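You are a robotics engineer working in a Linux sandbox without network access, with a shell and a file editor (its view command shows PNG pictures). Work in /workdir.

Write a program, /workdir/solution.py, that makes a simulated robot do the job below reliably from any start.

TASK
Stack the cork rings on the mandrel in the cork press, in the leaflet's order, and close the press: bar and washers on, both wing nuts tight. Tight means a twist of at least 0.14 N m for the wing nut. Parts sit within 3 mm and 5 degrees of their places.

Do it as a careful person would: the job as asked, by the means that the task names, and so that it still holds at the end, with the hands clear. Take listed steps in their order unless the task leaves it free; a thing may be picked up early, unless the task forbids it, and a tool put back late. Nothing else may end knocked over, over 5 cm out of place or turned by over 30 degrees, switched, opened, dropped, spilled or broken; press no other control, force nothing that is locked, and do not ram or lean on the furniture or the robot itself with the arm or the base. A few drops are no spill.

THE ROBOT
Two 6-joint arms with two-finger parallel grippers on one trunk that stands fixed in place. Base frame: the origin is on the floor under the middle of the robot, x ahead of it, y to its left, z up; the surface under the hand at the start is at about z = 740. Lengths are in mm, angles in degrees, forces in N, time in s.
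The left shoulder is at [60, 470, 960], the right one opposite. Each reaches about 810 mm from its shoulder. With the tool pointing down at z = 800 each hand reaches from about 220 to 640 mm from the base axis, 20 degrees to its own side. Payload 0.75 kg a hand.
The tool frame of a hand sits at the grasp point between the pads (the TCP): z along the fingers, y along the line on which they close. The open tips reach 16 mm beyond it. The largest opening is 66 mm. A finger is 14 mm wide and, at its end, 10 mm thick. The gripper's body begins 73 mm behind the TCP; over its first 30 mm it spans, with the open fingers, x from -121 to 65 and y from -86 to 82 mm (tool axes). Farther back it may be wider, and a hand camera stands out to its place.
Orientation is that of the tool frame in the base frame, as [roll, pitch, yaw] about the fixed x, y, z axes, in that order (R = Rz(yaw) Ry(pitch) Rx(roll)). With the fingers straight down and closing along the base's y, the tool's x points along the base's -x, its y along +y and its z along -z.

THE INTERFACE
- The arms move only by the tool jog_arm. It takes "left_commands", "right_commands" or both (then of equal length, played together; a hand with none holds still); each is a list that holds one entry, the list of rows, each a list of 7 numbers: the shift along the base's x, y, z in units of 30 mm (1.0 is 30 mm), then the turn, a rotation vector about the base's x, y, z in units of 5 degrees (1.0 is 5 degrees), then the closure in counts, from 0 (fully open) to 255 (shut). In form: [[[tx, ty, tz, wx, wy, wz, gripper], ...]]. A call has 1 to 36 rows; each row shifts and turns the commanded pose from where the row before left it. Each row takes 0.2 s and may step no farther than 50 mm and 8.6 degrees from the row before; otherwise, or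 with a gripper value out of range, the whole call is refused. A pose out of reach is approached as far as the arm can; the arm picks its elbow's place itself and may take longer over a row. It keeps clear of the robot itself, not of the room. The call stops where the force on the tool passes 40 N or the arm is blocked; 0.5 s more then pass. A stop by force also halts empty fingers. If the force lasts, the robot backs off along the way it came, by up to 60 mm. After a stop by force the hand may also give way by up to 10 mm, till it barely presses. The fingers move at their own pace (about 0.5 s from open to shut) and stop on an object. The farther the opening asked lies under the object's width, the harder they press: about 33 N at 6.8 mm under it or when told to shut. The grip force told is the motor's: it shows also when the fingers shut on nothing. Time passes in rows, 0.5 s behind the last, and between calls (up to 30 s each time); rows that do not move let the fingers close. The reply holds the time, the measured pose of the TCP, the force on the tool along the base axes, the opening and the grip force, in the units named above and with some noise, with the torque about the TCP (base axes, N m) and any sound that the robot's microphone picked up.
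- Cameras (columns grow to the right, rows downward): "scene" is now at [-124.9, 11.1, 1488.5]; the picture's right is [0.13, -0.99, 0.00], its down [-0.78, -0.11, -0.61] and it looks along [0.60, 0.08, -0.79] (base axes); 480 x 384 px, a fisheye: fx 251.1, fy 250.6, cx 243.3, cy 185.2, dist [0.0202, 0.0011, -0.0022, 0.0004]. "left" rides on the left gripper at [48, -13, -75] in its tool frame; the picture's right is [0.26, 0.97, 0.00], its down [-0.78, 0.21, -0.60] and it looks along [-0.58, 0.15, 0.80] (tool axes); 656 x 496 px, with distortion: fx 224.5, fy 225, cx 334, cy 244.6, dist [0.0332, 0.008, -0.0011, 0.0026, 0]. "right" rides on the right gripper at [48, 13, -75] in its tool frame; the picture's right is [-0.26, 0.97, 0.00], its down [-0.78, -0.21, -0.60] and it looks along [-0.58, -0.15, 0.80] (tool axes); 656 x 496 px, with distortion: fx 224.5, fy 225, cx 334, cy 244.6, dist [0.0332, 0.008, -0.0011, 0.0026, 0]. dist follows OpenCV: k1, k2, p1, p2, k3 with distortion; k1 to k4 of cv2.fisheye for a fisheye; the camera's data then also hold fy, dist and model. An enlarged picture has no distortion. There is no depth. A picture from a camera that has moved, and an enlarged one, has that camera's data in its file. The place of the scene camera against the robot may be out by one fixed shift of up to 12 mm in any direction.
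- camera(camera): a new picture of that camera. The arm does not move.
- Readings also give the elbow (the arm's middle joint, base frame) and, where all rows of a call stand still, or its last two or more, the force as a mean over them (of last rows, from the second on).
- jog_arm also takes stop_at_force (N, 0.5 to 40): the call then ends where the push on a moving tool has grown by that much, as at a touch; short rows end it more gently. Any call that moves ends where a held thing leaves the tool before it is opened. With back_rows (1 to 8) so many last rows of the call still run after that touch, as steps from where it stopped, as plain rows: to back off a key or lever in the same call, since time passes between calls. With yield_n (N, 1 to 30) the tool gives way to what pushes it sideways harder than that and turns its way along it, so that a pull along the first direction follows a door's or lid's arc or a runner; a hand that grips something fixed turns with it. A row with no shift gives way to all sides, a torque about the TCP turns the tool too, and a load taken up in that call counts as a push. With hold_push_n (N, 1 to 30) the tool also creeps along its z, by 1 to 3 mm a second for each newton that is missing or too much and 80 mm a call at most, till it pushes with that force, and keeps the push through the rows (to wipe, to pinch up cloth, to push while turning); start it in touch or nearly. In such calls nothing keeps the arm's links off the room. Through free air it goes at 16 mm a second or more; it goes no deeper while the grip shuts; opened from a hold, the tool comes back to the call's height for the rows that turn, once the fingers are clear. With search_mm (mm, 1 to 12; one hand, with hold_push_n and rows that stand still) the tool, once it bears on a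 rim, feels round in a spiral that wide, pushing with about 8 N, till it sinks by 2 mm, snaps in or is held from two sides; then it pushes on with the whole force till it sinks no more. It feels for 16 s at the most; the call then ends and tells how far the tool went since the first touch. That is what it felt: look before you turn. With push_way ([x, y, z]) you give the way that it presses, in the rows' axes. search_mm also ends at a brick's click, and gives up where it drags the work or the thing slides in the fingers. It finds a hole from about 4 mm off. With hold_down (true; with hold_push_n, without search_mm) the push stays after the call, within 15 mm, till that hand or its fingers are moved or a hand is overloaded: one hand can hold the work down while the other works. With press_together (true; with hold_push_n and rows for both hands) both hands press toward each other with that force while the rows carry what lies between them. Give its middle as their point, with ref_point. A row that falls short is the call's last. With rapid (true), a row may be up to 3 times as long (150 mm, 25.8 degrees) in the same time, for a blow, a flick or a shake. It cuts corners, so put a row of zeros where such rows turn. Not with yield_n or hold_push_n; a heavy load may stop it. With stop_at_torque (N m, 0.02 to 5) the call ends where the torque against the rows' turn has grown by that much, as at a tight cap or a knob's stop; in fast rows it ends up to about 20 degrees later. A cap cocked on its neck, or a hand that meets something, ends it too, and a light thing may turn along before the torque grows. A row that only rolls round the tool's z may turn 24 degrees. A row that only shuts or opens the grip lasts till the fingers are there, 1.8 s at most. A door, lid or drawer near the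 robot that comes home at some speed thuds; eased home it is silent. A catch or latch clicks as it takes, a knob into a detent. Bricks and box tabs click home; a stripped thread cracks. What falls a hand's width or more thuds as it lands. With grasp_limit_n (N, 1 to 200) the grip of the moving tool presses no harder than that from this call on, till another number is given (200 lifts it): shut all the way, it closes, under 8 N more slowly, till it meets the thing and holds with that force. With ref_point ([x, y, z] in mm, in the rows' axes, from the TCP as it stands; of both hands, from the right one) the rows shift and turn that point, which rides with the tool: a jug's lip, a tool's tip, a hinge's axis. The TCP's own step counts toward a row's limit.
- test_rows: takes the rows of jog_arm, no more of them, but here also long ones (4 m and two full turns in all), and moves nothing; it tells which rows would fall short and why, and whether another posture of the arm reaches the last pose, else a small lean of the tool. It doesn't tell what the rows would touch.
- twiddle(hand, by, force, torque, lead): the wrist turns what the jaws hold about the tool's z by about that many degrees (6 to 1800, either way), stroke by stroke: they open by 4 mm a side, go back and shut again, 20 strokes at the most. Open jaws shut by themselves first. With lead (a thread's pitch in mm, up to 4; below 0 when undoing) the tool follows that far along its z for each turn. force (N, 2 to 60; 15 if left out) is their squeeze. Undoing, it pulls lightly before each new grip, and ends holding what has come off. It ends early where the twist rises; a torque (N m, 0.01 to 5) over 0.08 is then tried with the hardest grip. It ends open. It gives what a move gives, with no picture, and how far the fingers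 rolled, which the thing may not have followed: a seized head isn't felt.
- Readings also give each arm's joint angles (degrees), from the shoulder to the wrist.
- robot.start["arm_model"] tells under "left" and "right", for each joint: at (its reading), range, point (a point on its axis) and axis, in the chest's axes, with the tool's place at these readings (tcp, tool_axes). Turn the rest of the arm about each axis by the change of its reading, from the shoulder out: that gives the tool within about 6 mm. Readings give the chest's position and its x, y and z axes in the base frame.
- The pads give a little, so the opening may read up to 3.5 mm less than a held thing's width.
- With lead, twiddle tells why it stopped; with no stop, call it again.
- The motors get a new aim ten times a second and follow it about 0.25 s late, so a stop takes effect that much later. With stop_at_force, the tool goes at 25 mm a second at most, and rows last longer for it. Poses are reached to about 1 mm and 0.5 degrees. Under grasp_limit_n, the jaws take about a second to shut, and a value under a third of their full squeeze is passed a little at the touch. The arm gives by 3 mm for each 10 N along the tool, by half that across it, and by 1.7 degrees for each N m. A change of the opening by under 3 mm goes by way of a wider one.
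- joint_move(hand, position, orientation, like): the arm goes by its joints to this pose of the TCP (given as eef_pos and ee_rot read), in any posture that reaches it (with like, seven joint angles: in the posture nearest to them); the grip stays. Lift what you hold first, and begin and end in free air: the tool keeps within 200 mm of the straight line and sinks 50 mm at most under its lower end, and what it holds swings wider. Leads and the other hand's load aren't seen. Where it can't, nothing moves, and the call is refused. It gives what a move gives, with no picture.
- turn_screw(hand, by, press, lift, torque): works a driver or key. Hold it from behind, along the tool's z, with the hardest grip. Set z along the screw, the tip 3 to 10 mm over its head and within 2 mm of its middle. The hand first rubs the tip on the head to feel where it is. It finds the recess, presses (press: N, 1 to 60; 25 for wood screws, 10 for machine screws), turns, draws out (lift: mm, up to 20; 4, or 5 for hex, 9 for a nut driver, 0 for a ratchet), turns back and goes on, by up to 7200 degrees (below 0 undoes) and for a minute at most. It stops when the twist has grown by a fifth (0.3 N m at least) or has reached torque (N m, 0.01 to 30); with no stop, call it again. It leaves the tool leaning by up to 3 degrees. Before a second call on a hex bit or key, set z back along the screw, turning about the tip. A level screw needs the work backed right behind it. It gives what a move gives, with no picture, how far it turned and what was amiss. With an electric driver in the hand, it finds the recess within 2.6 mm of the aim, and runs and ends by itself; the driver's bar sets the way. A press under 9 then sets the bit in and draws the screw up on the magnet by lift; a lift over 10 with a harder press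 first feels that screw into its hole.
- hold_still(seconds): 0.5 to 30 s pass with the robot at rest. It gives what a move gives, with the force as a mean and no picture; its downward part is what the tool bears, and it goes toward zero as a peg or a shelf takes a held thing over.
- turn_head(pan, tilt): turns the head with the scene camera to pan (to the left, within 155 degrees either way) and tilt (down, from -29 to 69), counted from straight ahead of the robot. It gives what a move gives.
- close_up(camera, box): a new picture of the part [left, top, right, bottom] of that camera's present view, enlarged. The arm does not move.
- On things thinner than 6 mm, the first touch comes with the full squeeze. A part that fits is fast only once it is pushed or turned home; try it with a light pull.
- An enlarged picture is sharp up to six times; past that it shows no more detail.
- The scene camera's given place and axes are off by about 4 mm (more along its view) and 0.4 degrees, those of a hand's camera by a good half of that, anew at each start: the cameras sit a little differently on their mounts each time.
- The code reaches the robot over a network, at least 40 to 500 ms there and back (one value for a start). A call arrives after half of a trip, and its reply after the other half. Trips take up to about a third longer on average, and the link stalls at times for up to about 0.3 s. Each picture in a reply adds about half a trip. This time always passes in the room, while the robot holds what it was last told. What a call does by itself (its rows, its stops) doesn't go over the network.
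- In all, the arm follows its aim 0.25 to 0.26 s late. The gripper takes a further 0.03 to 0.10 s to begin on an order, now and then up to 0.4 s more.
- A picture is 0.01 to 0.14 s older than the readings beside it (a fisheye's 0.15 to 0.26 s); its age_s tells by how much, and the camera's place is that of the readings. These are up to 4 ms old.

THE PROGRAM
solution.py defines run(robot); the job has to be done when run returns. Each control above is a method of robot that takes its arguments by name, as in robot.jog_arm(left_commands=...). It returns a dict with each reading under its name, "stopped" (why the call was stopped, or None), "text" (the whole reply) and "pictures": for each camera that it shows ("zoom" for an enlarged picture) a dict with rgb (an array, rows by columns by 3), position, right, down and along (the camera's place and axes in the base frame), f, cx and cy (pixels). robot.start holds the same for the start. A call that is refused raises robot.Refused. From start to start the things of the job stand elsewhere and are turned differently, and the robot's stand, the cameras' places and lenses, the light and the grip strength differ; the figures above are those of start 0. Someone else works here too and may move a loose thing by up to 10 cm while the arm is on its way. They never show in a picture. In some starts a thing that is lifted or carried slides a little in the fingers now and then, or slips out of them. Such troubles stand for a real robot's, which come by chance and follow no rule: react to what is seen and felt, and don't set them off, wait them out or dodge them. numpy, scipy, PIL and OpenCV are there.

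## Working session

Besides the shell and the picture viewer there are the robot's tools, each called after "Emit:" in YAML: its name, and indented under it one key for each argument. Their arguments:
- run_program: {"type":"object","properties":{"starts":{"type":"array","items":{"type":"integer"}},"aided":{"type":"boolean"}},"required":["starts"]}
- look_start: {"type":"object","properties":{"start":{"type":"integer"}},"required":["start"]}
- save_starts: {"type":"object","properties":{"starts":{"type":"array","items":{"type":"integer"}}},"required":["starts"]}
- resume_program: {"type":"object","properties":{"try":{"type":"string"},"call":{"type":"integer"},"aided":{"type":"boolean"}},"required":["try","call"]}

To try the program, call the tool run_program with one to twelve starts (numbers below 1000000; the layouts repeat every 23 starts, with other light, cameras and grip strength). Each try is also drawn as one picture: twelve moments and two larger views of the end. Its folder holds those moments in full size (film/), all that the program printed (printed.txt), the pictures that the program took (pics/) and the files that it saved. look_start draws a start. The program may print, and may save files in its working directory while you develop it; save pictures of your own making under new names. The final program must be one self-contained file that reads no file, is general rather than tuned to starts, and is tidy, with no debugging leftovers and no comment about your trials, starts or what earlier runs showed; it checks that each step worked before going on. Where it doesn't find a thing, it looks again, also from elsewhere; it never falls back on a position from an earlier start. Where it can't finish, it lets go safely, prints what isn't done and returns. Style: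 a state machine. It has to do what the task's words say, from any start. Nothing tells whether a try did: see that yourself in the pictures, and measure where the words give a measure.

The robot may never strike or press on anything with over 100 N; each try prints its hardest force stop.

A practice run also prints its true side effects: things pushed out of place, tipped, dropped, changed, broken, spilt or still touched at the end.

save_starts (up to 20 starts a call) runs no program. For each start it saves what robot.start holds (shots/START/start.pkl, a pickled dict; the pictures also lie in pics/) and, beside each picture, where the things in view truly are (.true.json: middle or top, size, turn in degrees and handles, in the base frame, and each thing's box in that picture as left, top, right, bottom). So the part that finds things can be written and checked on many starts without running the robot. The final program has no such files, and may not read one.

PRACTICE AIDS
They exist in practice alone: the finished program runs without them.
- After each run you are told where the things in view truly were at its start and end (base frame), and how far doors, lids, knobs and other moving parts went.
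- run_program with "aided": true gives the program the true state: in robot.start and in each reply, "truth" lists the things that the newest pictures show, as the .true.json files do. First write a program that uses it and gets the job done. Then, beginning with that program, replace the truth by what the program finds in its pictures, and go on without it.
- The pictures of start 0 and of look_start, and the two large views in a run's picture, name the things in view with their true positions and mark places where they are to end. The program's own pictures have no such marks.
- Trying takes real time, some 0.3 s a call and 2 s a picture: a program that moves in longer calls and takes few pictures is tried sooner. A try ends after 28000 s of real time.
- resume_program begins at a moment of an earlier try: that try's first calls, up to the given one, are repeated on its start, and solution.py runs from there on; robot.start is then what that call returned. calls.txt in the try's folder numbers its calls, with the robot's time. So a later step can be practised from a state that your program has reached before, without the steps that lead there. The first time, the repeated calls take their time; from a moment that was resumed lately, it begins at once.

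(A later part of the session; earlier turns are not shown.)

```bash
cd /workdir; cat src/d_survey.py
```

```text
# ---------------------------------------------------------------------------------------------
# Finding the things in a plan of the table, pieced together from the scene camera's close-ups.
# ---------------------------------------------------------------------------------------------

PLAN_X, PLAN_Y, PLAN_PIXEL = (215, 890), (-735, 825), 0.625
COARSE = 3   # plan pixels to a pixel of the colour maps

# The logarithms of red, green and blue over those of the bare table.
TINT = {"burl": (-0.54, -0.89, -1.12), "red": (0.16, -0.86, -0.94), "plain": (0.28, 0.09, -0.27),
        "green": (-0.92, -0.24, -0.74), "board": (0.09, -0.29, -0.77)}
# The boards' sizes, and the turns in which they look alike in outline.
BOARDS = {"ring board": ((198, 240), (0, 90)), "parts board": ((198, 210), (0, 90, 180, 270))}


def make_plan(tiles):
    """One view straight down from the tiles' common eye."""
    eye = tiles[0].eye
    size = [round((high - low) / PLAN_PIXEL) for low, high in (PLAN_X, PLAN_Y)]
    plan = View(None, frame(eye, [[0, -1, 0], [-1, 0, 0], [0, 0, -1]]), [(eye[2] - TABLE) / PLAN_PIXEL] * 2,
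                [(PLAN_Y[1] - eye[1]) / PLAN_PIXEL, (PLAN_X[1] - eye[0]) / PLAN_PIXEL])
    plan.rgb = np.zeros((*size, 3), np.uint8)

    def lens(view):
        return np.array([[view.focal[0], 0, view.centre[0]], [0, view.focal[1], view.centre[1]], [0, 0, 1]])

    for top in range(0, size[0], 200):
        strip = plan.rgb[top:top + 200]
        total = np.zeros((*strip.shape[:2], 4), np.float32)
        for tile in tiles:
            inside = np.pad(np.ones(np.subtract(tile.rgb.shape[:2], 4), np.uint8), 2)
            for solid in tile.blinds:
                cv2.fillConvexPoly(inside, cv2.convexHull(np.int32(tile.project(solid.corners))), 0)
            weight = cv2.distanceTransform(inside, cv2.DIST_L1, 3)[..., None] ** 3
            mapping = lens(plan) @ plan.pose[:3, :3].T @ tile.pose[:3, :3] @ np.linalg.inv(lens(tile))
            mapping[1] -= top * mapping[2]
            total += cv2.warpPerspective(np.dstack([tile.rgb * weight, weight]), mapping, strip.shape[1::-1])
        strip[:] = total[..., :3] / (total[..., 3:] + 1e-6) + 0.5
    return plan


def blur(image, sigma):
    return cv2.GaussianBlur(image.astype(np.float32), (0, 0), sigma)


def peaks(response, count, radius, least):
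    """The highest separate peaks of a map, as (column, row)."""
    response, found = response.copy(), []
    while len(found) < count and response.max() > least:
        found.append(cv2.minMaxLoc(response)[3])
        cv2.circle(response, found[-1], int(radius), -9, -1)
    return found


def attitudes(kind):
    """The ways in which a loose part may lie, in lots from the likeliest to the rarest."""
    def leaning(tilts, ways):
        return [rot(tilt * rot_z(way)[:, 0]) for tilt in tilts for way in ways]

    if kind == "nut":
        upright = [rot_z(yaw) for yaw in range(0, 180, 15)]
        return (upright, [rot_z(yaw) @ rot([112, 0, 0]) for yaw in range(0, 360, 15)],
                [lean @ turn for lean in leaning([24], range(0, 360, 60)) for turn in upright[::2]])
    if kind == "washer":
        return [np.eye(3)], leaning([15, 28, 40], range(0, 360, 40))
    return [np.eye(3)], leaning([14, 28], range(0, 360, 45)), leaning([45], range(0, 360, 40)) + leaning([90], range(0, 180, 20))


def best_match(view, kind, guesses, reach, sigma, solids, keep=3):
    """The thing that fits the view best, from the most promising of the guessed poses: (evidence, thing)."""
    shape, found = SHAPES[kind], []
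    widths = (8, 5, 3, 2, 1.5) if view.scale(guesses[0][:3, 3]) * shape.step > 4 else (4, 3, 2, 1.5)
    slid = sorted((slide(view, shape, pose, reach, solids) for pose in guesses), key=lambda s: -s[0])
    for _, pose in slid[:keep]:
        fit, pose = fit_pose([view], shape, pose, sigma, widths, solids)
        trust = 0.4 + 1.2 * fit.count / max(len(view.outline(shape, pose, border=-1e4)[0]), 1)
        if kind == "washer":
            trust = min(trust, 0.3 + 2 * abs(unit(pose[:3, 3] - view.eye) @ pose[:3, 2]))
        found.append((fit.evidence, Thing(kind, pose, fit.score * min(1, trust))))
    return max(found, key=lambda f: f[0])


def recognise(view, kind, centre, reach, solids, depth=3):
    """Fit a small part near that centre, trying the rarer attitudes only if it fits badly."""
    evidence, best = -np.inf, None
    for rank, lot in enumerate(attitudes(kind)):
        lean = 8 if rank else 2
        match = best_match(view, kind, [frame(centre + 3 * bool(rank) * UP, axes) for axes in lot], reach,
                           [depth + 1, depth + 1, depth, lean, lean, 8], solids)
        if match[0] > evidence + 0.05 * abs(match[0]):
            evidence, best = match
        if best.score > (0.55 if kind == "nut" else 0.7):
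            break
    return upright(best)


def upright(thing):
    """The same thing with its axis pointing up, if it is alike from both ends."""
    if thing.kind == "nut" or thing.pose[2, 2] >= 0:
        return thing
    return Thing(thing.kind, thing.pose @ frame(axes=rot_y(180)), thing.score)


def rested(thing, eye, solids, farther=12, nearer=30):
    """The thing moved along the line of sight, by so much at most, till it just lies on what is under it."""
    ray = unit(thing.place - eye)
    under = [s for s in solids if s.high[2] < TABLE + 25 and span(s.middle, thing.place) < s.radius + 90]
    for along in np.arange(farther, -nearer, -0.5):
        moved = Thing(thing.kind, shifted(thing.pose, along * ray), thing.score)
        if all(own.low[2] > TABLE and all(own.gap(s) > -0.8 for s in under) for own in moved.solids):
            return moved
    return thing


class Survey:
    """What a plan of the table shows."""

    def __init__(self, plan, outline=None, known=()):
        """With the table's outline and some known things, a plan of a small part of it will do."""
        self.plan, self.doubts, self.least = plan, [], 0.55 * bool(known)
        self.colour = np.log(self.shrunk(plan.rgb) + np.float32(4))
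        self.busy = self.shrunk(np.einsum("ijk,ijk->ij", plan.grain, plan.grain))
        if outline is None:
            self.ground, corners = self.bare_table()
            outline = self.point(corners, TABLE)
        self.outline = outline
        self.table = cv2.fillConvexPoly(np.zeros(self.busy.shape, np.uint8), np.int32(self.cells(outline).round()), 1)
        if known:
            self.table &= cv2.erode(np.uint8(self.shrunk(plan.rgb).any(2)), np.ones((5, 5)))
            bare = self.colour[self.table & ~self.covered(solids_of(known), 3) > 0]
            self.ground = np.median(bare, 0) if len(bare) else np.zeros(3)
        self.bright = (self.colour - self.ground)[..., 1] > 0.13

    @staticmethod
    def shrunk(image):
        return cv2.resize(image, None, fx=1 / COARSE, fy=1 / COARSE, interpolation=cv2.INTER_AREA)

    def point(self, cell, z):
        return self.plan.hit((np.asarray(cell) + 0.5) * COARSE - 0.5, z)

    def cells(self, points):
        return (self.plan.project(points) + 0.5) / COARSE - 0.5

    def bare_table(self):
        """The colour that the bare table would have at each cell, and the cells at its corners."""
        rows, columns = self.colour.shape[:2]
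        v, u = np.float32(np.mgrid[-1:1:rows * 1j, -1:1:columns * 1j])
        terms = np.stack([u ** i * v ** j for i in range(5) for j in range(3) if i + j < 5], -1)
        middle = self.colour[rows // 2:3 * rows // 4, columns // 5:4 * columns // 5].reshape(-1, 3)
        warmth = middle[:, 0] - middle[:, 2]
        self.ground = mean = np.median(middle[warmth < np.quantile(warmth, 0.4)], 0)
        plain = blur(self.busy, 6) < np.quantile(blur(self.busy, 6)[self.colour[..., 1] > mean[1] - 1], 0.6)
        for hue, brightness in ((0.06, 0.15), (0.05, 0.12), (0.05, 0.1), (0.04, 0.1), (0.04, 0.1)):
            bare = plain & (self.likeness((0, 0, 0), hue, brightness) > 0.3)
            known = terms[bare][::5]
            self.ground = mean + terms @ np.linalg.solve(known.T @ known + 5 * np.eye(terms.shape[-1], dtype="f"),
                                                         known.T @ (self.colour[bare][::5] - mean))
        bare = cv2.morphologyEx(np.uint8(self.likeness((0, 0, 0), 0.07, 0.25) > 0.3), cv2.MORPH_OPEN, np.ones((7, 7)))
        return self.ground, self.largest_hull(bare)

    @staticmethod
    def largest_hull(mask):
        contours = cv2.findContours(mask, cv2.RETR_EXTERNAL, cv2.CHAIN_APPROX_SIMPLE)[0]
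        return cv2.convexHull(max(contours, key=cv2.contourArea))[:, 0] if contours else np.zeros((1, 2), np.int32)

    def likeness(self, tint, hue=0.1, brightness=0.25):
        miss = self.colour - np.minimum(self.ground + np.float32(tint), np.log(np.float32(255)))
        level = miss.mean(2)
        return np.exp(-0.5 * (((miss - level[..., None]) ** 2).sum(2) / hue ** 2 + (level / brightness) ** 2))

    def covered(self, solids, grow=1):
        mask = np.zeros(self.table.shape, np.uint8)
        for solid in solids:
            cv2.fillConvexPoly(mask, cv2.convexHull(np.int32(np.round(self.cells(solid.corners)))), 1)
        return cv2.dilate(mask, np.ones((2 * grow + 1,) * 2)) > 0

    def patches(self, mask, size, z, count):
        """The poses of the rectangles of that size which the mask fills best."""
        mask = cv2.resize(mask.astype(np.float32), None, fx=0.5, fy=0.5, interpolation=cv2.INTER_AREA)
        cell = 2 * COARSE * PLAN_PIXEL
        half = int(np.hypot(*size) / 2 / cell) + 6
        grid = -cell * np.moveaxis(np.mgrid[-half:half + 1, -half:half + 1], 0, -1)
        best, turn = np.zeros_like(mask), np.zeros_like(mask)
        for yaw in range(-90, 90, 3):
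            outside = (np.abs(grid @ rot_z(yaw)[:2, :2]) - np.divide(size, 2)).max(-1)
            core, rim = outside < 0, (outside > 3) & (outside < 15)
            kernel = np.float32(core / core.sum() - 0.7 * rim / rim.sum())
            response = cv2.filter2D(mask, -1, kernel, borderType=cv2.BORDER_CONSTANT)
            turn[response > best], best = yaw, np.maximum(best, response)
        return [frame(self.point((2 * u + 0.5, 2 * v + 0.5), z), rot_z(turn[v, u]))
                for u, v in peaks(best, count, 12, 0.1)]

    def farther(self, pose, distance):
        return shifted(pose, distance * unit(pose[:3, 3] - self.plan.eye))

    def fixture(self, kind, mask, size, top, turns):
        guesses = [patch @ frame(-top * UP, rot_z(turn))
                   for patch in self.patches(mask, size, TABLE + top, 2) for turn in turns]
        thing = Thing(kind, np.eye(4), 0.0)
        for keep in (4, 3)[:len(guesses)]:
            thing = best_match(self.plan, kind, guesses, 15, [8, 8, 6, 0.5, 0.5, 3], (), keep)[1]
            guesses = [self.farther(thing.pose, distance) for distance in (-14, -7, 0, 7, 14)]
        return thing

    def board(self, kind, free):
        size, turns = BOARDS[kind]
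        return self.fixture(kind, (self.likeness(TINT["board"], 0.13, 0.25) > 0.25) & free, size, 8, turns)

    def revisit(self, fixture, solids):
        """A known fixture where it now stands: a board may have been moved."""
        if fixture.kind not in BOARDS:
            return fixture
        if fit_pose([self.plan], fixture.shape, fixture.pose, [1, 1, 0, 0, 0, 0.3], (3, 2, 1.5), solids)[0].score > 0.45:
            return fixture
        found = self.board(fixture.kind, self.table)
        foot = self.plan.hit(self.plan.project(found.place), TABLE)
        return Thing(found.kind, frame(foot, rot_z(heading(found.pose[:3, 0])))) if found.score > 0.5 else fixture

    def leaflet(self):
        """The leaflet, from the foot of the one large bright sheet."""
        sheet = cv2.morphologyEx(self.bright & self.table, cv2.MORPH_CLOSE, np.ones((3, 3)))
        for contour in cv2.findContours(sheet, cv2.RETR_EXTERNAL, cv2.CHAIN_APPROX_SIMPLE)[0]:
            cv2.drawContours(sheet, [contour], 0, 1, -1)
        sheet = cv2.morphologyEx(sheet, cv2.MORPH_OPEN, np.ones((25, 25)))
        corners = self.point(cv2.approxPolyDP(self.largest_hull(sheet), 4, True)[:, 0], TABLE)
        sides = [(a, b) for a, b in zip(corners, np.roll(corners, 1, 0)) if abs(a[1] - b[1]) > 200]
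        if not sides:
            return []
        a, b = min(sides, key=lambda side: side[0][0] + side[1][0])
        return [Thing("leaflet", frame((a + b) / 2, rot_z(wrap(heading(b - a) - 90, 180))))]

    def fixtures(self):
        """The press, the boards and the leaflet. Their known sizes also set the camera's height and tilt."""
        leaflet = self.leaflet()
        free = self.table & ~self.covered(solids_of(leaflet), 3)
        things = [self.fixture("press", self.bright & free, (64, 160), BLOCK_TOP - 2, (0,)),
                  *(self.board(kind, free) for kind in BOARDS)]
        things = [thing for thing in things if thing.score > 0.3]
        eye = self.plan.eye.copy()

        def camera(x):
            return nudged(self.plan.pose, np.r_[0, 0, x[:3], 0])

        def level(thing, x):
            foot = eye + (thing.place - eye) * (TABLE - eye[2]) / (thing.place[2] - eye[2])
            return frame(foot + [*x[:2], 0], rot_z(heading(thing.pose[:3, 0]) + x[2]))

        def place(x):
            back = self.plan.pose @ inverse(camera(x))
            return [back @ level(thing, x[3 * k + 3:]) for k, thing in enumerate(things)]

        if things:
            x = snap([(self.plan, thing.shape) for thing in things], place,
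                     [10, 0.5, 0.5] + [15, 15, 1] * len(things), (4, 3, 2, 1.5, 1.5)).x
            things = [Thing(thing.kind, level(thing, x[3 * k + 3:]), thing.score) for k, thing in enumerate(things)]
            self.plan.pose = camera(x)
        return things + self.leaflet()

    def floor(self, cell, known):
        """The height of the table, or of a board, at that cell."""
        point = self.point(cell, TABLE + 6)
        return TABLE + 8 * any(thing.kind.endswith("board") and thing.solids[0].holds(point) for thing in known)

    def in_front(self, known):
        """The solids that may hide a part or pass for one: all but the boards and their low pegs."""
        return [s for thing in known for s in thing.solids if not thing.kind.endswith("board") or s.high[2] > TABLE + 25]

    def bar(self, known):
        tall = self.in_front(known)
        wood = self.bright & self.table & ~self.covered(tall, 2)
        finds = []
        for patch in self.patches(wood, (32, 156), TABLE + 16, 2):
            for lean, tilts in ((1, [(0, 0)]), (6, [(p, r) for p in (-7, 0, 7) for r in (-20, 0, 20, 90)])):
                guesses = [self.farther(patch @ frame([0, 0, -5], rot([*tilt, yaw])), distance)
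                           for tilt in tilts for yaw in (-2, 0, 2) for distance in (-5, 5)]
                evidence, bar = best_match(self.plan, "bar", guesses, 12, [5, 5, 4, lean, lean, 4], tall, 2 + lean)
                finds.append((evidence * (1.05 if lean == 1 else 1), bar))
        if not finds:
            return []
        bar = max(finds, key=lambda f: f[0])[1]
        return [rested(upright(bar), self.plan.eye, solids_of(known))] if bar.score > 0.35 else []

    def rings(self, known, wanted):
        tall = self.in_front(known)
        free = self.table & ~self.covered(tall)
        likeness = {kind: self.likeness(TINT[kind], 0.13 if kind in ("red", "green") else 0.09, 0.3) for kind in RINGS}
        likeness["plain"] *= likeness["plain"] > self.likeness(TINT["board"], 0.09, 0.3)
        found = []
        for kind in (kind for kind in RINGS if wanted.count(kind)):
            blob = blur(likeness[kind] * free, 4) - blur(likeness[kind] * free, 12)
            for cell in peaks(blob, wanted.count(kind) + 4, 9, max(0.03, 0.2 * blob.max())):
                centre = self.point(cell, self.floor(cell, known) + HEIGHT[kind] * 0.8) - 0.3 * HEIGHT[kind] * UP
                if len(self.choose(found, (), [kind] * wanted.count(kind), 0.6)) == wanted.count(kind):
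                    break
                ring = recognise(self.plan, kind, centre, 10, tall)
                face = self.cells(apply(ring.pose, circle(10, HEIGHT[kind] / 2 * UP, 24)[:, 0]))
                share = np.quantile(View.sample(likeness[kind], face), 0.75)
                found.append(Thing(kind, ring.pose, ring.score * min(1, 0.4 + 2 * share)))
        return self.choose(found, known, wanted, 0.38)

    def unexplained(self, known):
        """The strength of the edges on the table that the known things don't account for."""
        explained = np.uint8(self.covered(self.in_front(known), 2) | (cv2.erode(self.table, np.ones((7, 7))) == 0))
        for board in (thing for thing in known if thing.kind.endswith("board")):
            for cell in self.cells(apply(board.pose, self.plan.outline(board.shape, board.pose)[0])):
                cv2.circle(explained, tuple(map(int, np.round(cell))), 2, 1, -1)
        return self.busy * (explained == 0)

    def fittings(self, known, wanted):
        """Washers and nuts: sought wherever there are round edges, or any that aren't explained."""
        x, y = np.meshgrid(*[np.arange(-23, 24) * PLAN_PIXEL] * 2)
        rims = sum(np.exp(-((np.hypot(x, y) - radius) / 0.7) ** 2) for radius in (4.6, 11.8))
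        kernels = [np.float32(wave(2 * np.arctan2(y, x)) * rims / rims.sum()) for wave in (np.cos, np.sin)]
        rounds = sum(cv2.filter2D(self.plan.grain[..., k], -1, kernel) for k, kernel in enumerate(kernels))
        rounds = self.shrunk(cv2.dilate(rounds, np.ones((3, 3)))) * self.table
        rounds[self.covered(solids_of(t for t in known if t.kind not in FIXTURES[:3]))] = 0
        found = []
        for cell in peaks(rounds, 6, 9, 0.08) + peaks(blur(self.unexplained(known), 4), 12, 9, 0.012):
            if any(thing.score > 0.6 and span(self.point(cell, thing.place[2]), thing.place) < 18 for thing in found):
                continue
            sure = [thing.kind for thing in self.choose(found, (), wanted, 0.7)]
            for kind in (kind for kind in ("washer", "nut") if sure.count(kind) < wanted.count(kind)):
                centre = self.point(cell, self.floor(cell, known) + HEIGHT[kind] * 0.8) - 0.3 * HEIGHT[kind] * UP
                thing = recognise(self.plan, kind, centre, 12, self.in_front(known))
                found.append(Thing(kind, thing.pose, thing.score * (1.25 if kind == "nut" else 1)))
                if found[-1].score > 0.7:
                    break
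        self.doubts += [thing.place for thing in sorted(found, key=lambda t: -t.score) if 0.3 < thing.score <= 0.5]
        return self.choose(found, known, wanted, 0.5)

    def choose(self, found, known, wanted, least):
        """The best of the finds that don't overlap, and of each kind no more than are wanted."""
        chosen, taken = [], [solid for solid in self.in_front(known) if solid.high[2] > TABLE + 5]
        for thing in sorted(found, key=lambda t: -t.score):
            room = sum(t.kind == thing.kind for t in chosen) < wanted.count(thing.kind)
            free = all(own.gap(solid) > -3.5 for solid in taken for own in thing.solids)
            if room and free and thing.score > max(least, self.least) and all(span(thing.place, t.place) > 18 for t in chosen):
                chosen.append(thing)
        return [rested(thing, self.plan.eye, solids_of(known)) for thing in chosen]

    def mandrel(self, known):
        for board in (thing for thing in known if thing.kind == "parts board"):
            pose = frame(apply(board.pose, STAND + HEIGHT["mandrel"] / 2 * UP))
            fit, pose = fit_pose([self.plan], SHAPES["mandrel"], pose, [0.7, 0.7, 0.3, 0.7, 0.7, 0], solids=board.solids)
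            if fit.score > 0.25:
                return [Thing("mandrel", pose, fit.score)]
        return []

    def fallen_mandrel(self, known):
        guesses = [patch @ frame(axes=rot([90, 0, 0])) @ frame(axes=rot_y(yaw))
                   for patch in self.patches(self.unexplained(known) > 0.05, (9, 176), TABLE + ROD, 4) for yaw in (-1.5, 1.5)]
        if not guesses:
            return []
        rod = best_match(self.plan, "mandrel", guesses, 12, [5, 5, 3, 3, 3, 3], self.in_front(known))[1]
        return [rested(rod, self.plan.eye, solids_of(known))] if rod.score > 0.45 else []

    def parts(self, known, wanted):
        """The loose parts of the wanted kinds, one entry of wanted for each."""
        found = self.mandrel(known) if "mandrel" in wanted else []
        found += self.bar(known + found) if "bar" in wanted else []
        found += self.rings(known + found, wanted)
        if "mandrel" in wanted and all(thing.kind != "mandrel" for thing in found):
            found += self.fallen_mandrel(known + found)
        return found + self.fittings(known + found, wanted)
```

```bash
cd /workdir; cat src/c_view.py; cat dev/h5.py; cat dev/ed.py
```

```text
# ---------------------------------------------------------------------------------------------
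# Pictures, and fitting shapes to their edges.
# ---------------------------------------------------------------------------------------------

class View:
    """A picture with its camera's pose (x right, y down, z along) and lens."""

    def __init__(self, rgb, pose, focal, centre, distortion=None, fisheye=False):
        self.rgb, self.pose = rgb, pose
        self.focal, self.centre = np.asarray(focal, float), np.asarray(centre, float)
        self.distortion, self.fisheye = distortion, fisheye
        self.blinds = []

    @classmethod
    def of(cls, picture):
        u, _, v = np.linalg.svd(np.array([picture["right"], picture["down"], picture["along"]]).T)
        return cls(np.ascontiguousarray(picture["rgb"], np.uint8), frame(picture["position"], u @ v),
                   (picture["f"], picture.get("fy", picture["f"])), (picture["cx"], picture["cy"]),
                   picture.get("dist"), picture.get("model") == "fisheye")

    @property
    def eye(self):
        return self.pose[:3, 3]

    def pixel(self, local):
        """The pixels of points given in the camera's frame."""
        xy = np.clip(local[..., :2] / np.maximum(local[..., 2:], 1e-3), -30, 30)
        if self.distortion is not None:
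            k, r2 = self.distortion, (xy * xy).sum(-1, keepdims=True)
            if self.fisheye:
                r = np.sqrt(r2) + 1e-9
                t = np.arctan(r)
                xy = xy / r * t * np.polyval([k[3], k[2], k[1], k[0], 1], t * t)
            else:
                r2, a, b = np.minimum(r2, 4), xy[..., :1], xy[..., 1:]
                xy = xy * (1 + k[0] * r2 + k[1] * r2 ** 2) + (r2 < 4) * np.concatenate(
                    [2 * k[2] * a * b + k[3] * (r2 + 2 * a * a), k[2] * (r2 + 2 * b * b) + 2 * k[3] * a * b], -1)
        return xy * self.focal + self.centre

    def project(self, points):
        return self.pixel((np.asarray(points, float) - self.eye) @ self.pose[:3, :3])

    def ray(self, pixels):
        pixels = np.asarray(pixels, float)
        local = np.concatenate([(pixels - self.centre) / self.focal, np.ones_like(pixels[..., :1])], -1)
        for _ in range(0 if self.distortion is None else 25):
            local[..., :2] += 0.7 * (pixels - self.pixel(local)) / self.focal
        return unit(local) @ self.pose[:3, :3].T

    def hit(self, pixels, z):
        """Where the rays of these pixels meet the level z."""
        ray = self.ray(pixels)
        return self.eye + ray * (z - self.eye[2]) / ray[..., 2:]

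    def scale(self, point):
        """Pixels to a millimetre at that point."""
        return self.focal[0] / max((point - self.eye) @ self.pose[:3, 2], 10)

    def margin(self, pixels):
        rows, columns = self.rgb.shape[:2]
        return np.minimum(pixels, np.array([columns - 1, rows - 1]) - pixels).min(-1)

    def shows(self, point, radius, solids):
        """Whether the picture holds the table round that point, with nothing standing in front of it."""
        around = point + circle(radius, 0 * UP, 8)[:, 0]
        return (self.margin(self.project(around)).min() > 0 and np.linalg.norm(point - self.eye) < 380
                and not any(solid.hides(self.eye, around).any() for solid in self.blinds)
                and not any(solid.hides(self.eye, point[None])[0] and not solid.holds(point) for solid in solids))

    @staticmethod
    def sample(image, pixels):
        grid = np.atleast_2d(pixels).astype(np.float32).reshape(-1, np.atleast_2d(pixels).shape[-2], 2)
        values = cv2.remap(image, grid, None, cv2.INTER_LINEAR, borderMode=cv2.BORDER_REPLICATE)
        return values.reshape(np.shape(pixels)[:-1] + image.shape[2:])

    @cached_property
    def tone(self):
        tone = cv2.LUT(self.rgb, np.log(np.arange(256, dtype=np.float32) + 25))
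        return cv2.GaussianBlur(tone, (0, 0), 0.7, dst=tone)

    @cached_property
    def grain(self):
        """The edges' strength and direction, as a vector at twice their normal's angle."""
        grain = np.zeros((*self.rgb.shape[:2], 2), np.float32)
        for top in range(0, len(grain), 128):
            start = max(top - 1, 0)
            gx, gy = (cv2.Sobel(self.tone[start:top + 129], cv2.CV_32F, k, 1 - k, scale=1 / 8)[top - start:][:128]
                      for k in (1, 0))
            xx, xy, yy = (np.einsum("ijk,ijk->ij", a, b) / 3 for a, b in ((gx, gx), (gx, gy), (gy, gy)))
            grain[top:top + 128] = np.dstack([xx - yy, 2 * xy]) / (xx + yy + 0.02 * np.sqrt(xx + yy) + 1e-9)[..., None]
        return grain

    def outline(self, shape, pose, solids=(), border=2):
        """The shape's edge samples in sight: own points, pixels and normals in the picture."""
        eye = apply(inverse(pose), self.eye)
        edges = shape.edges(eye)
        points = apply(pose, edges[:, 0])
        pixels = self.project(points)
        keep = np.flatnonzero(self.margin(pixels) > border)
        for solid in shape.solids:
            keep = keep[~solid.hides(eye, edges[keep, 0])]
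        if len(keep):
            middle = points[keep].mean(0)
            toward, reach = unit(middle - self.eye), np.linalg.norm(points[keep] - middle, axis=1).max()
            for solid in (*solids, *self.blinds):
                if np.linalg.norm(np.cross(solid.middle - self.eye, toward)) < solid.radius + reach:
                    keep = keep[~solid.hides(self.eye, points[keep])]
        tangents = unit(self.project(apply(pose, edges[keep, 0] + 0.1 * edges[keep, 1])) - pixels[keep])
        return edges[keep, 0], pixels[keep], tangents[:, ::-1] * [-1, 1]

    def nearest_edges(self, pixels, normals, width):
        """For each sample, the offset of the best edge along its normal, and that edge's worth."""
        offsets = np.arange(-np.ceil(width) - 1, np.ceil(width) + 1.01, 0.5)
        line = pixels[:, None] + offsets[None, :, None] * normals[:, None]
        along = (normals[:, ::-1] * [1, -1])[:, None]
        profile = sum(self.sample(self.tone, line + k * along) for k in (-1.5, 0, 1.5)) / 3
        slope = np.sqrt(((profile[:, 2:] - profile[:, :-2]) ** 2).mean(2))
        left, here, right = slope[:, :-2], slope[:, 1:-1], slope[:, 2:]
        offsets = offsets[2:-2]
        merit = (here >= right) * (here > left) * here / (here + 0.03) * np.exp(-0.7 * (offsets / width) ** 2)
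        best = np.arange(len(pixels)), merit.argmax(1)
        bend = np.minimum(left[best] - 2 * here[best] + right[best], -1e-9)
        shift = np.clip(0.25 * (left[best] - right[best]) / bend, -0.3, 0.3)
        return offsets[best[1]] + shift, (merit[best] > 0) * here[best] ** 2 / (here[best] ** 2 + 0.012 ** 2)

    def votes(self, pixels, normals, reach):
        """How well an outline matches the picture's edges at each shift of up to reach pixels."""
        size = 2 * reach + 1
        low = np.round(pixels.min(0)).astype(int) - reach
        high = np.round(pixels.max(0)).astype(int) + reach + 1
        patch = cv2.warpAffine(self.grain, np.float32([[1, 0, -low[0]], [0, 1, -low[1]]]),
                               tuple(map(int, high - low)), flags=cv2.INTER_NEAREST)
        even, odd = cv2.split(patch)
        total = np.zeros((size, size), np.float32)
        for (u, v), (a, b) in zip(np.round(pixels).astype(int) - low - reach, normals):
            window = np.s_[v:v + size, u:u + size]
            total += cv2.max(cv2.addWeighted(even[window], a * a - b * b, odd[window], 2 * a * b, 0), 0)
        return total / len(pixels)


def slide(view, shape, pose, reach, solids=()):
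    """Search across the line of sight, by up to reach mm, for the best match: (score, pose)."""
    centre = pose[:3, 3]
    reach = int(min(reach * view.scale(centre), 250)) + 1
    _, pixels, normals = view.outline(shape, pose, solids, border=-reach / 2)
    if len(pixels) < 12:
        return 0.0, pose
    stride = len(pixels) // 150 + 1
    votes = view.votes(pixels[::stride], normals[::stride], reach)
    _, score, _, peak = cv2.minMaxLoc(cv2.GaussianBlur(votes, (0, 0), 0.8))
    ray = view.ray(view.project(centre) + peak - reach)
    return score, frame(view.eye + ray * np.linalg.norm(centre - view.eye), pose[:3, :3])


def distinctness(pixels, normals, spacing):
    """For each edge sample, one over the number of samples that fall on the same bit of edge."""
    a, b = KDTree(pixels).query_pairs(max(0.4 * spacing, 1.5), output_type="ndarray").T
    same = np.abs(((pixels[a] - pixels[b]) * normals[a]).sum(1)) < 2
    return 1 / (1 + np.bincount(np.r_[a[same], b[same]], minlength=len(pixels)))


@dataclass
class Fit:
    x: np.ndarray            # the parameters found
    score: float             # the share of the edge samples that lie on an edge
    count: int               # the number of samples in sight
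    evidence: float          # grows with the length of distinct edges explained
    information: np.ndarray  # the inverse covariance that the picture alone gives


def snap(items, place, sigma, widths=(5, 3, 2, 1.5), solids=()):
    """Fit parameters x, of prior spread sigma, so that each (view, shape) at place(x) meets its edges."""
    sigma = np.maximum(np.asarray(sigma, float), 1e-4)
    x = np.zeros(len(sigma))
    for width in widths:
        seen = [view.outline(shape, pose, solids) for (view, shape), pose in zip(items, place(x))]
        live = [k for k, (points, _, _) in enumerate(seen) if len(points)]
        if sum(len(seen[k][0]) for k in live) < 10:
            return Fit(x, 0.0, 0, 0.0, np.zeros((len(x), len(x))))
        offset, worth = map(np.concatenate, zip(*(items[k][0].nearest_edges(*seen[k][1:], width) for k in live)))

        def travel(y):
            poses = place(y)
            return np.concatenate([((items[k][0].project(apply(poses[k], seen[k][0])) - seen[k][1])
                                    * seen[k][2]).sum(1) for k in live])

        slope = jacobian(travel, x, np.full(len(x), 0.01))[1]
        start, miss = x, offset
        for strictness in (0.7, 0.5, 0.4, 0.3, 0.3):
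            weight = worth / (1 + (miss / (width * strictness)) ** 2) ** 2 / 0.5 ** 2
            information = slope.T @ (slope * weight[:, None])
            x = x + np.linalg.solve(information + np.diag(sigma ** -2), slope.T @ (weight * miss) - x / sigma ** 2)
            miss = offset - slope @ (x - start)
    met = worth * np.exp(-(miss / 0.8) ** 2)
    share = np.concatenate([distinctness(*seen[k][1:], items[k][1].step * items[k][0].scale(place(x)[k][:3, 3]))
                            for k in live])
    return Fit(x, met @ share / share.sum(), len(miss), (met - 0.25) @ share, information)


def fit_pose(views, shape, pose, sigma, widths=(5, 3, 2, 1.5), solids=()):
    """Refine one thing's pose in these views: (fit, pose)."""
    fit = snap([(view, shape) for view in views], lambda x: [nudged(pose, x)] * len(views), sigma, widths, solids)
    return fit, nudged(pose, fit.x)


from lib import *
from multiprocessing import Pool
import lib
LAST={}
lib.log=lambda *a:LAST.update(c=a[2])
class FakeArm(Arm):
    def __init__(s,side):
        s.side=side; s.calibration=Calibration(side,np.eye(4)); s.load=None; s.opening=40; s.q=solve(side,frame([230, 440 * SIDES[side], 1090], pointing(0, 0)))
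def mkb(s):
    W=[Thing(*x) for x in pickle.load(open(f'/tmp/world{s}.pkl','rb'))]
    return Bench(pickle.load(open(f'/tmp/outline{s}.pkl','rb')),[t for t in W if t.kind in FIXTURES],[t for t in W if t.kind not in FIXTURES])
def one(s):
    b=mkb(s); arms=[FakeArm(k) for k in SIDES]; out=f'{s} {b.press.place[:2].round()} '; t=time.process_time(); busy=None; n=0
    while len(b.placed)<18 and n<30:
        n+=1; m=b.next_move(arms,busy); c=LAST['c']
        if m is None:
            parts=[p for p in b.loose if p.kind==b.kind]
            out+=f' {b.kind[:2]}:'+('NOPART' if not parts else 'NOPICK' if b.servings(arms) else 'NOSEAT'); seat=b.seats()[0]; parts and b.forget(parts[0])
        elif isinstance(m,Drag):
            out+=f' {b.kind[:2]}:DRAG{m.arm.side[0]}{m.shift[:2].round()}({c:.1f})'; b.forget(m.part); b.loose.append(rested(Thing(b.kind,frame(m.part.place+m.shift)),m.part.place+m.shift+UP,solids_of(b.fixtures))); continue
        else:
            g,seat=m,m.seat; busy=g.arm; b.forget(g.part)
            if c>3.5 or not seat.depth or b.kind not in RINGS: out+=f' {b.kind[:2]}:{busy.side[0]}{g.hold.tilt:.0f}'+(f'a{g.hold.aside}' if g.hold.aside else '')+('' if g.hold.firm else '*')+(f'({c:.1f})' if c>3 else '')
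            if not seat.depth: out+='>R' if seat.pose[2,2]>.5 else '>L'; b.loose.append(Thing(b.kind,seat.pose)); continue
        b.placed.append(Thing(b.kind,seat.pose))
    return out+f' {time.process_time()-t:.0f}s'
if __name__=='__main__':
    with Pool(2) as p:
        for t in p.imap(one,[int(a) for a in sys.argv[1:]] or range(23)): print(t,flush=True)
def sub(path, a, b):
    path='/workdir/src/'+path; s=open(path).read(); assert s.count(a)==1,(path,a,s.count(a))
    open(path,'w').write(s.replace(a,b))
def between(path, a, b, new):
    """replace from the start of a up to (not including) b"""
    path='/workdir/src/'+path; s=open(path).read(); assert s.count(a)==1,(path,a,s.count(a)); i=s.index(a); j=s.index(b,i+1) if b else len(s)
    open(path,'w').write(s[:i]+new+s[j:])
```

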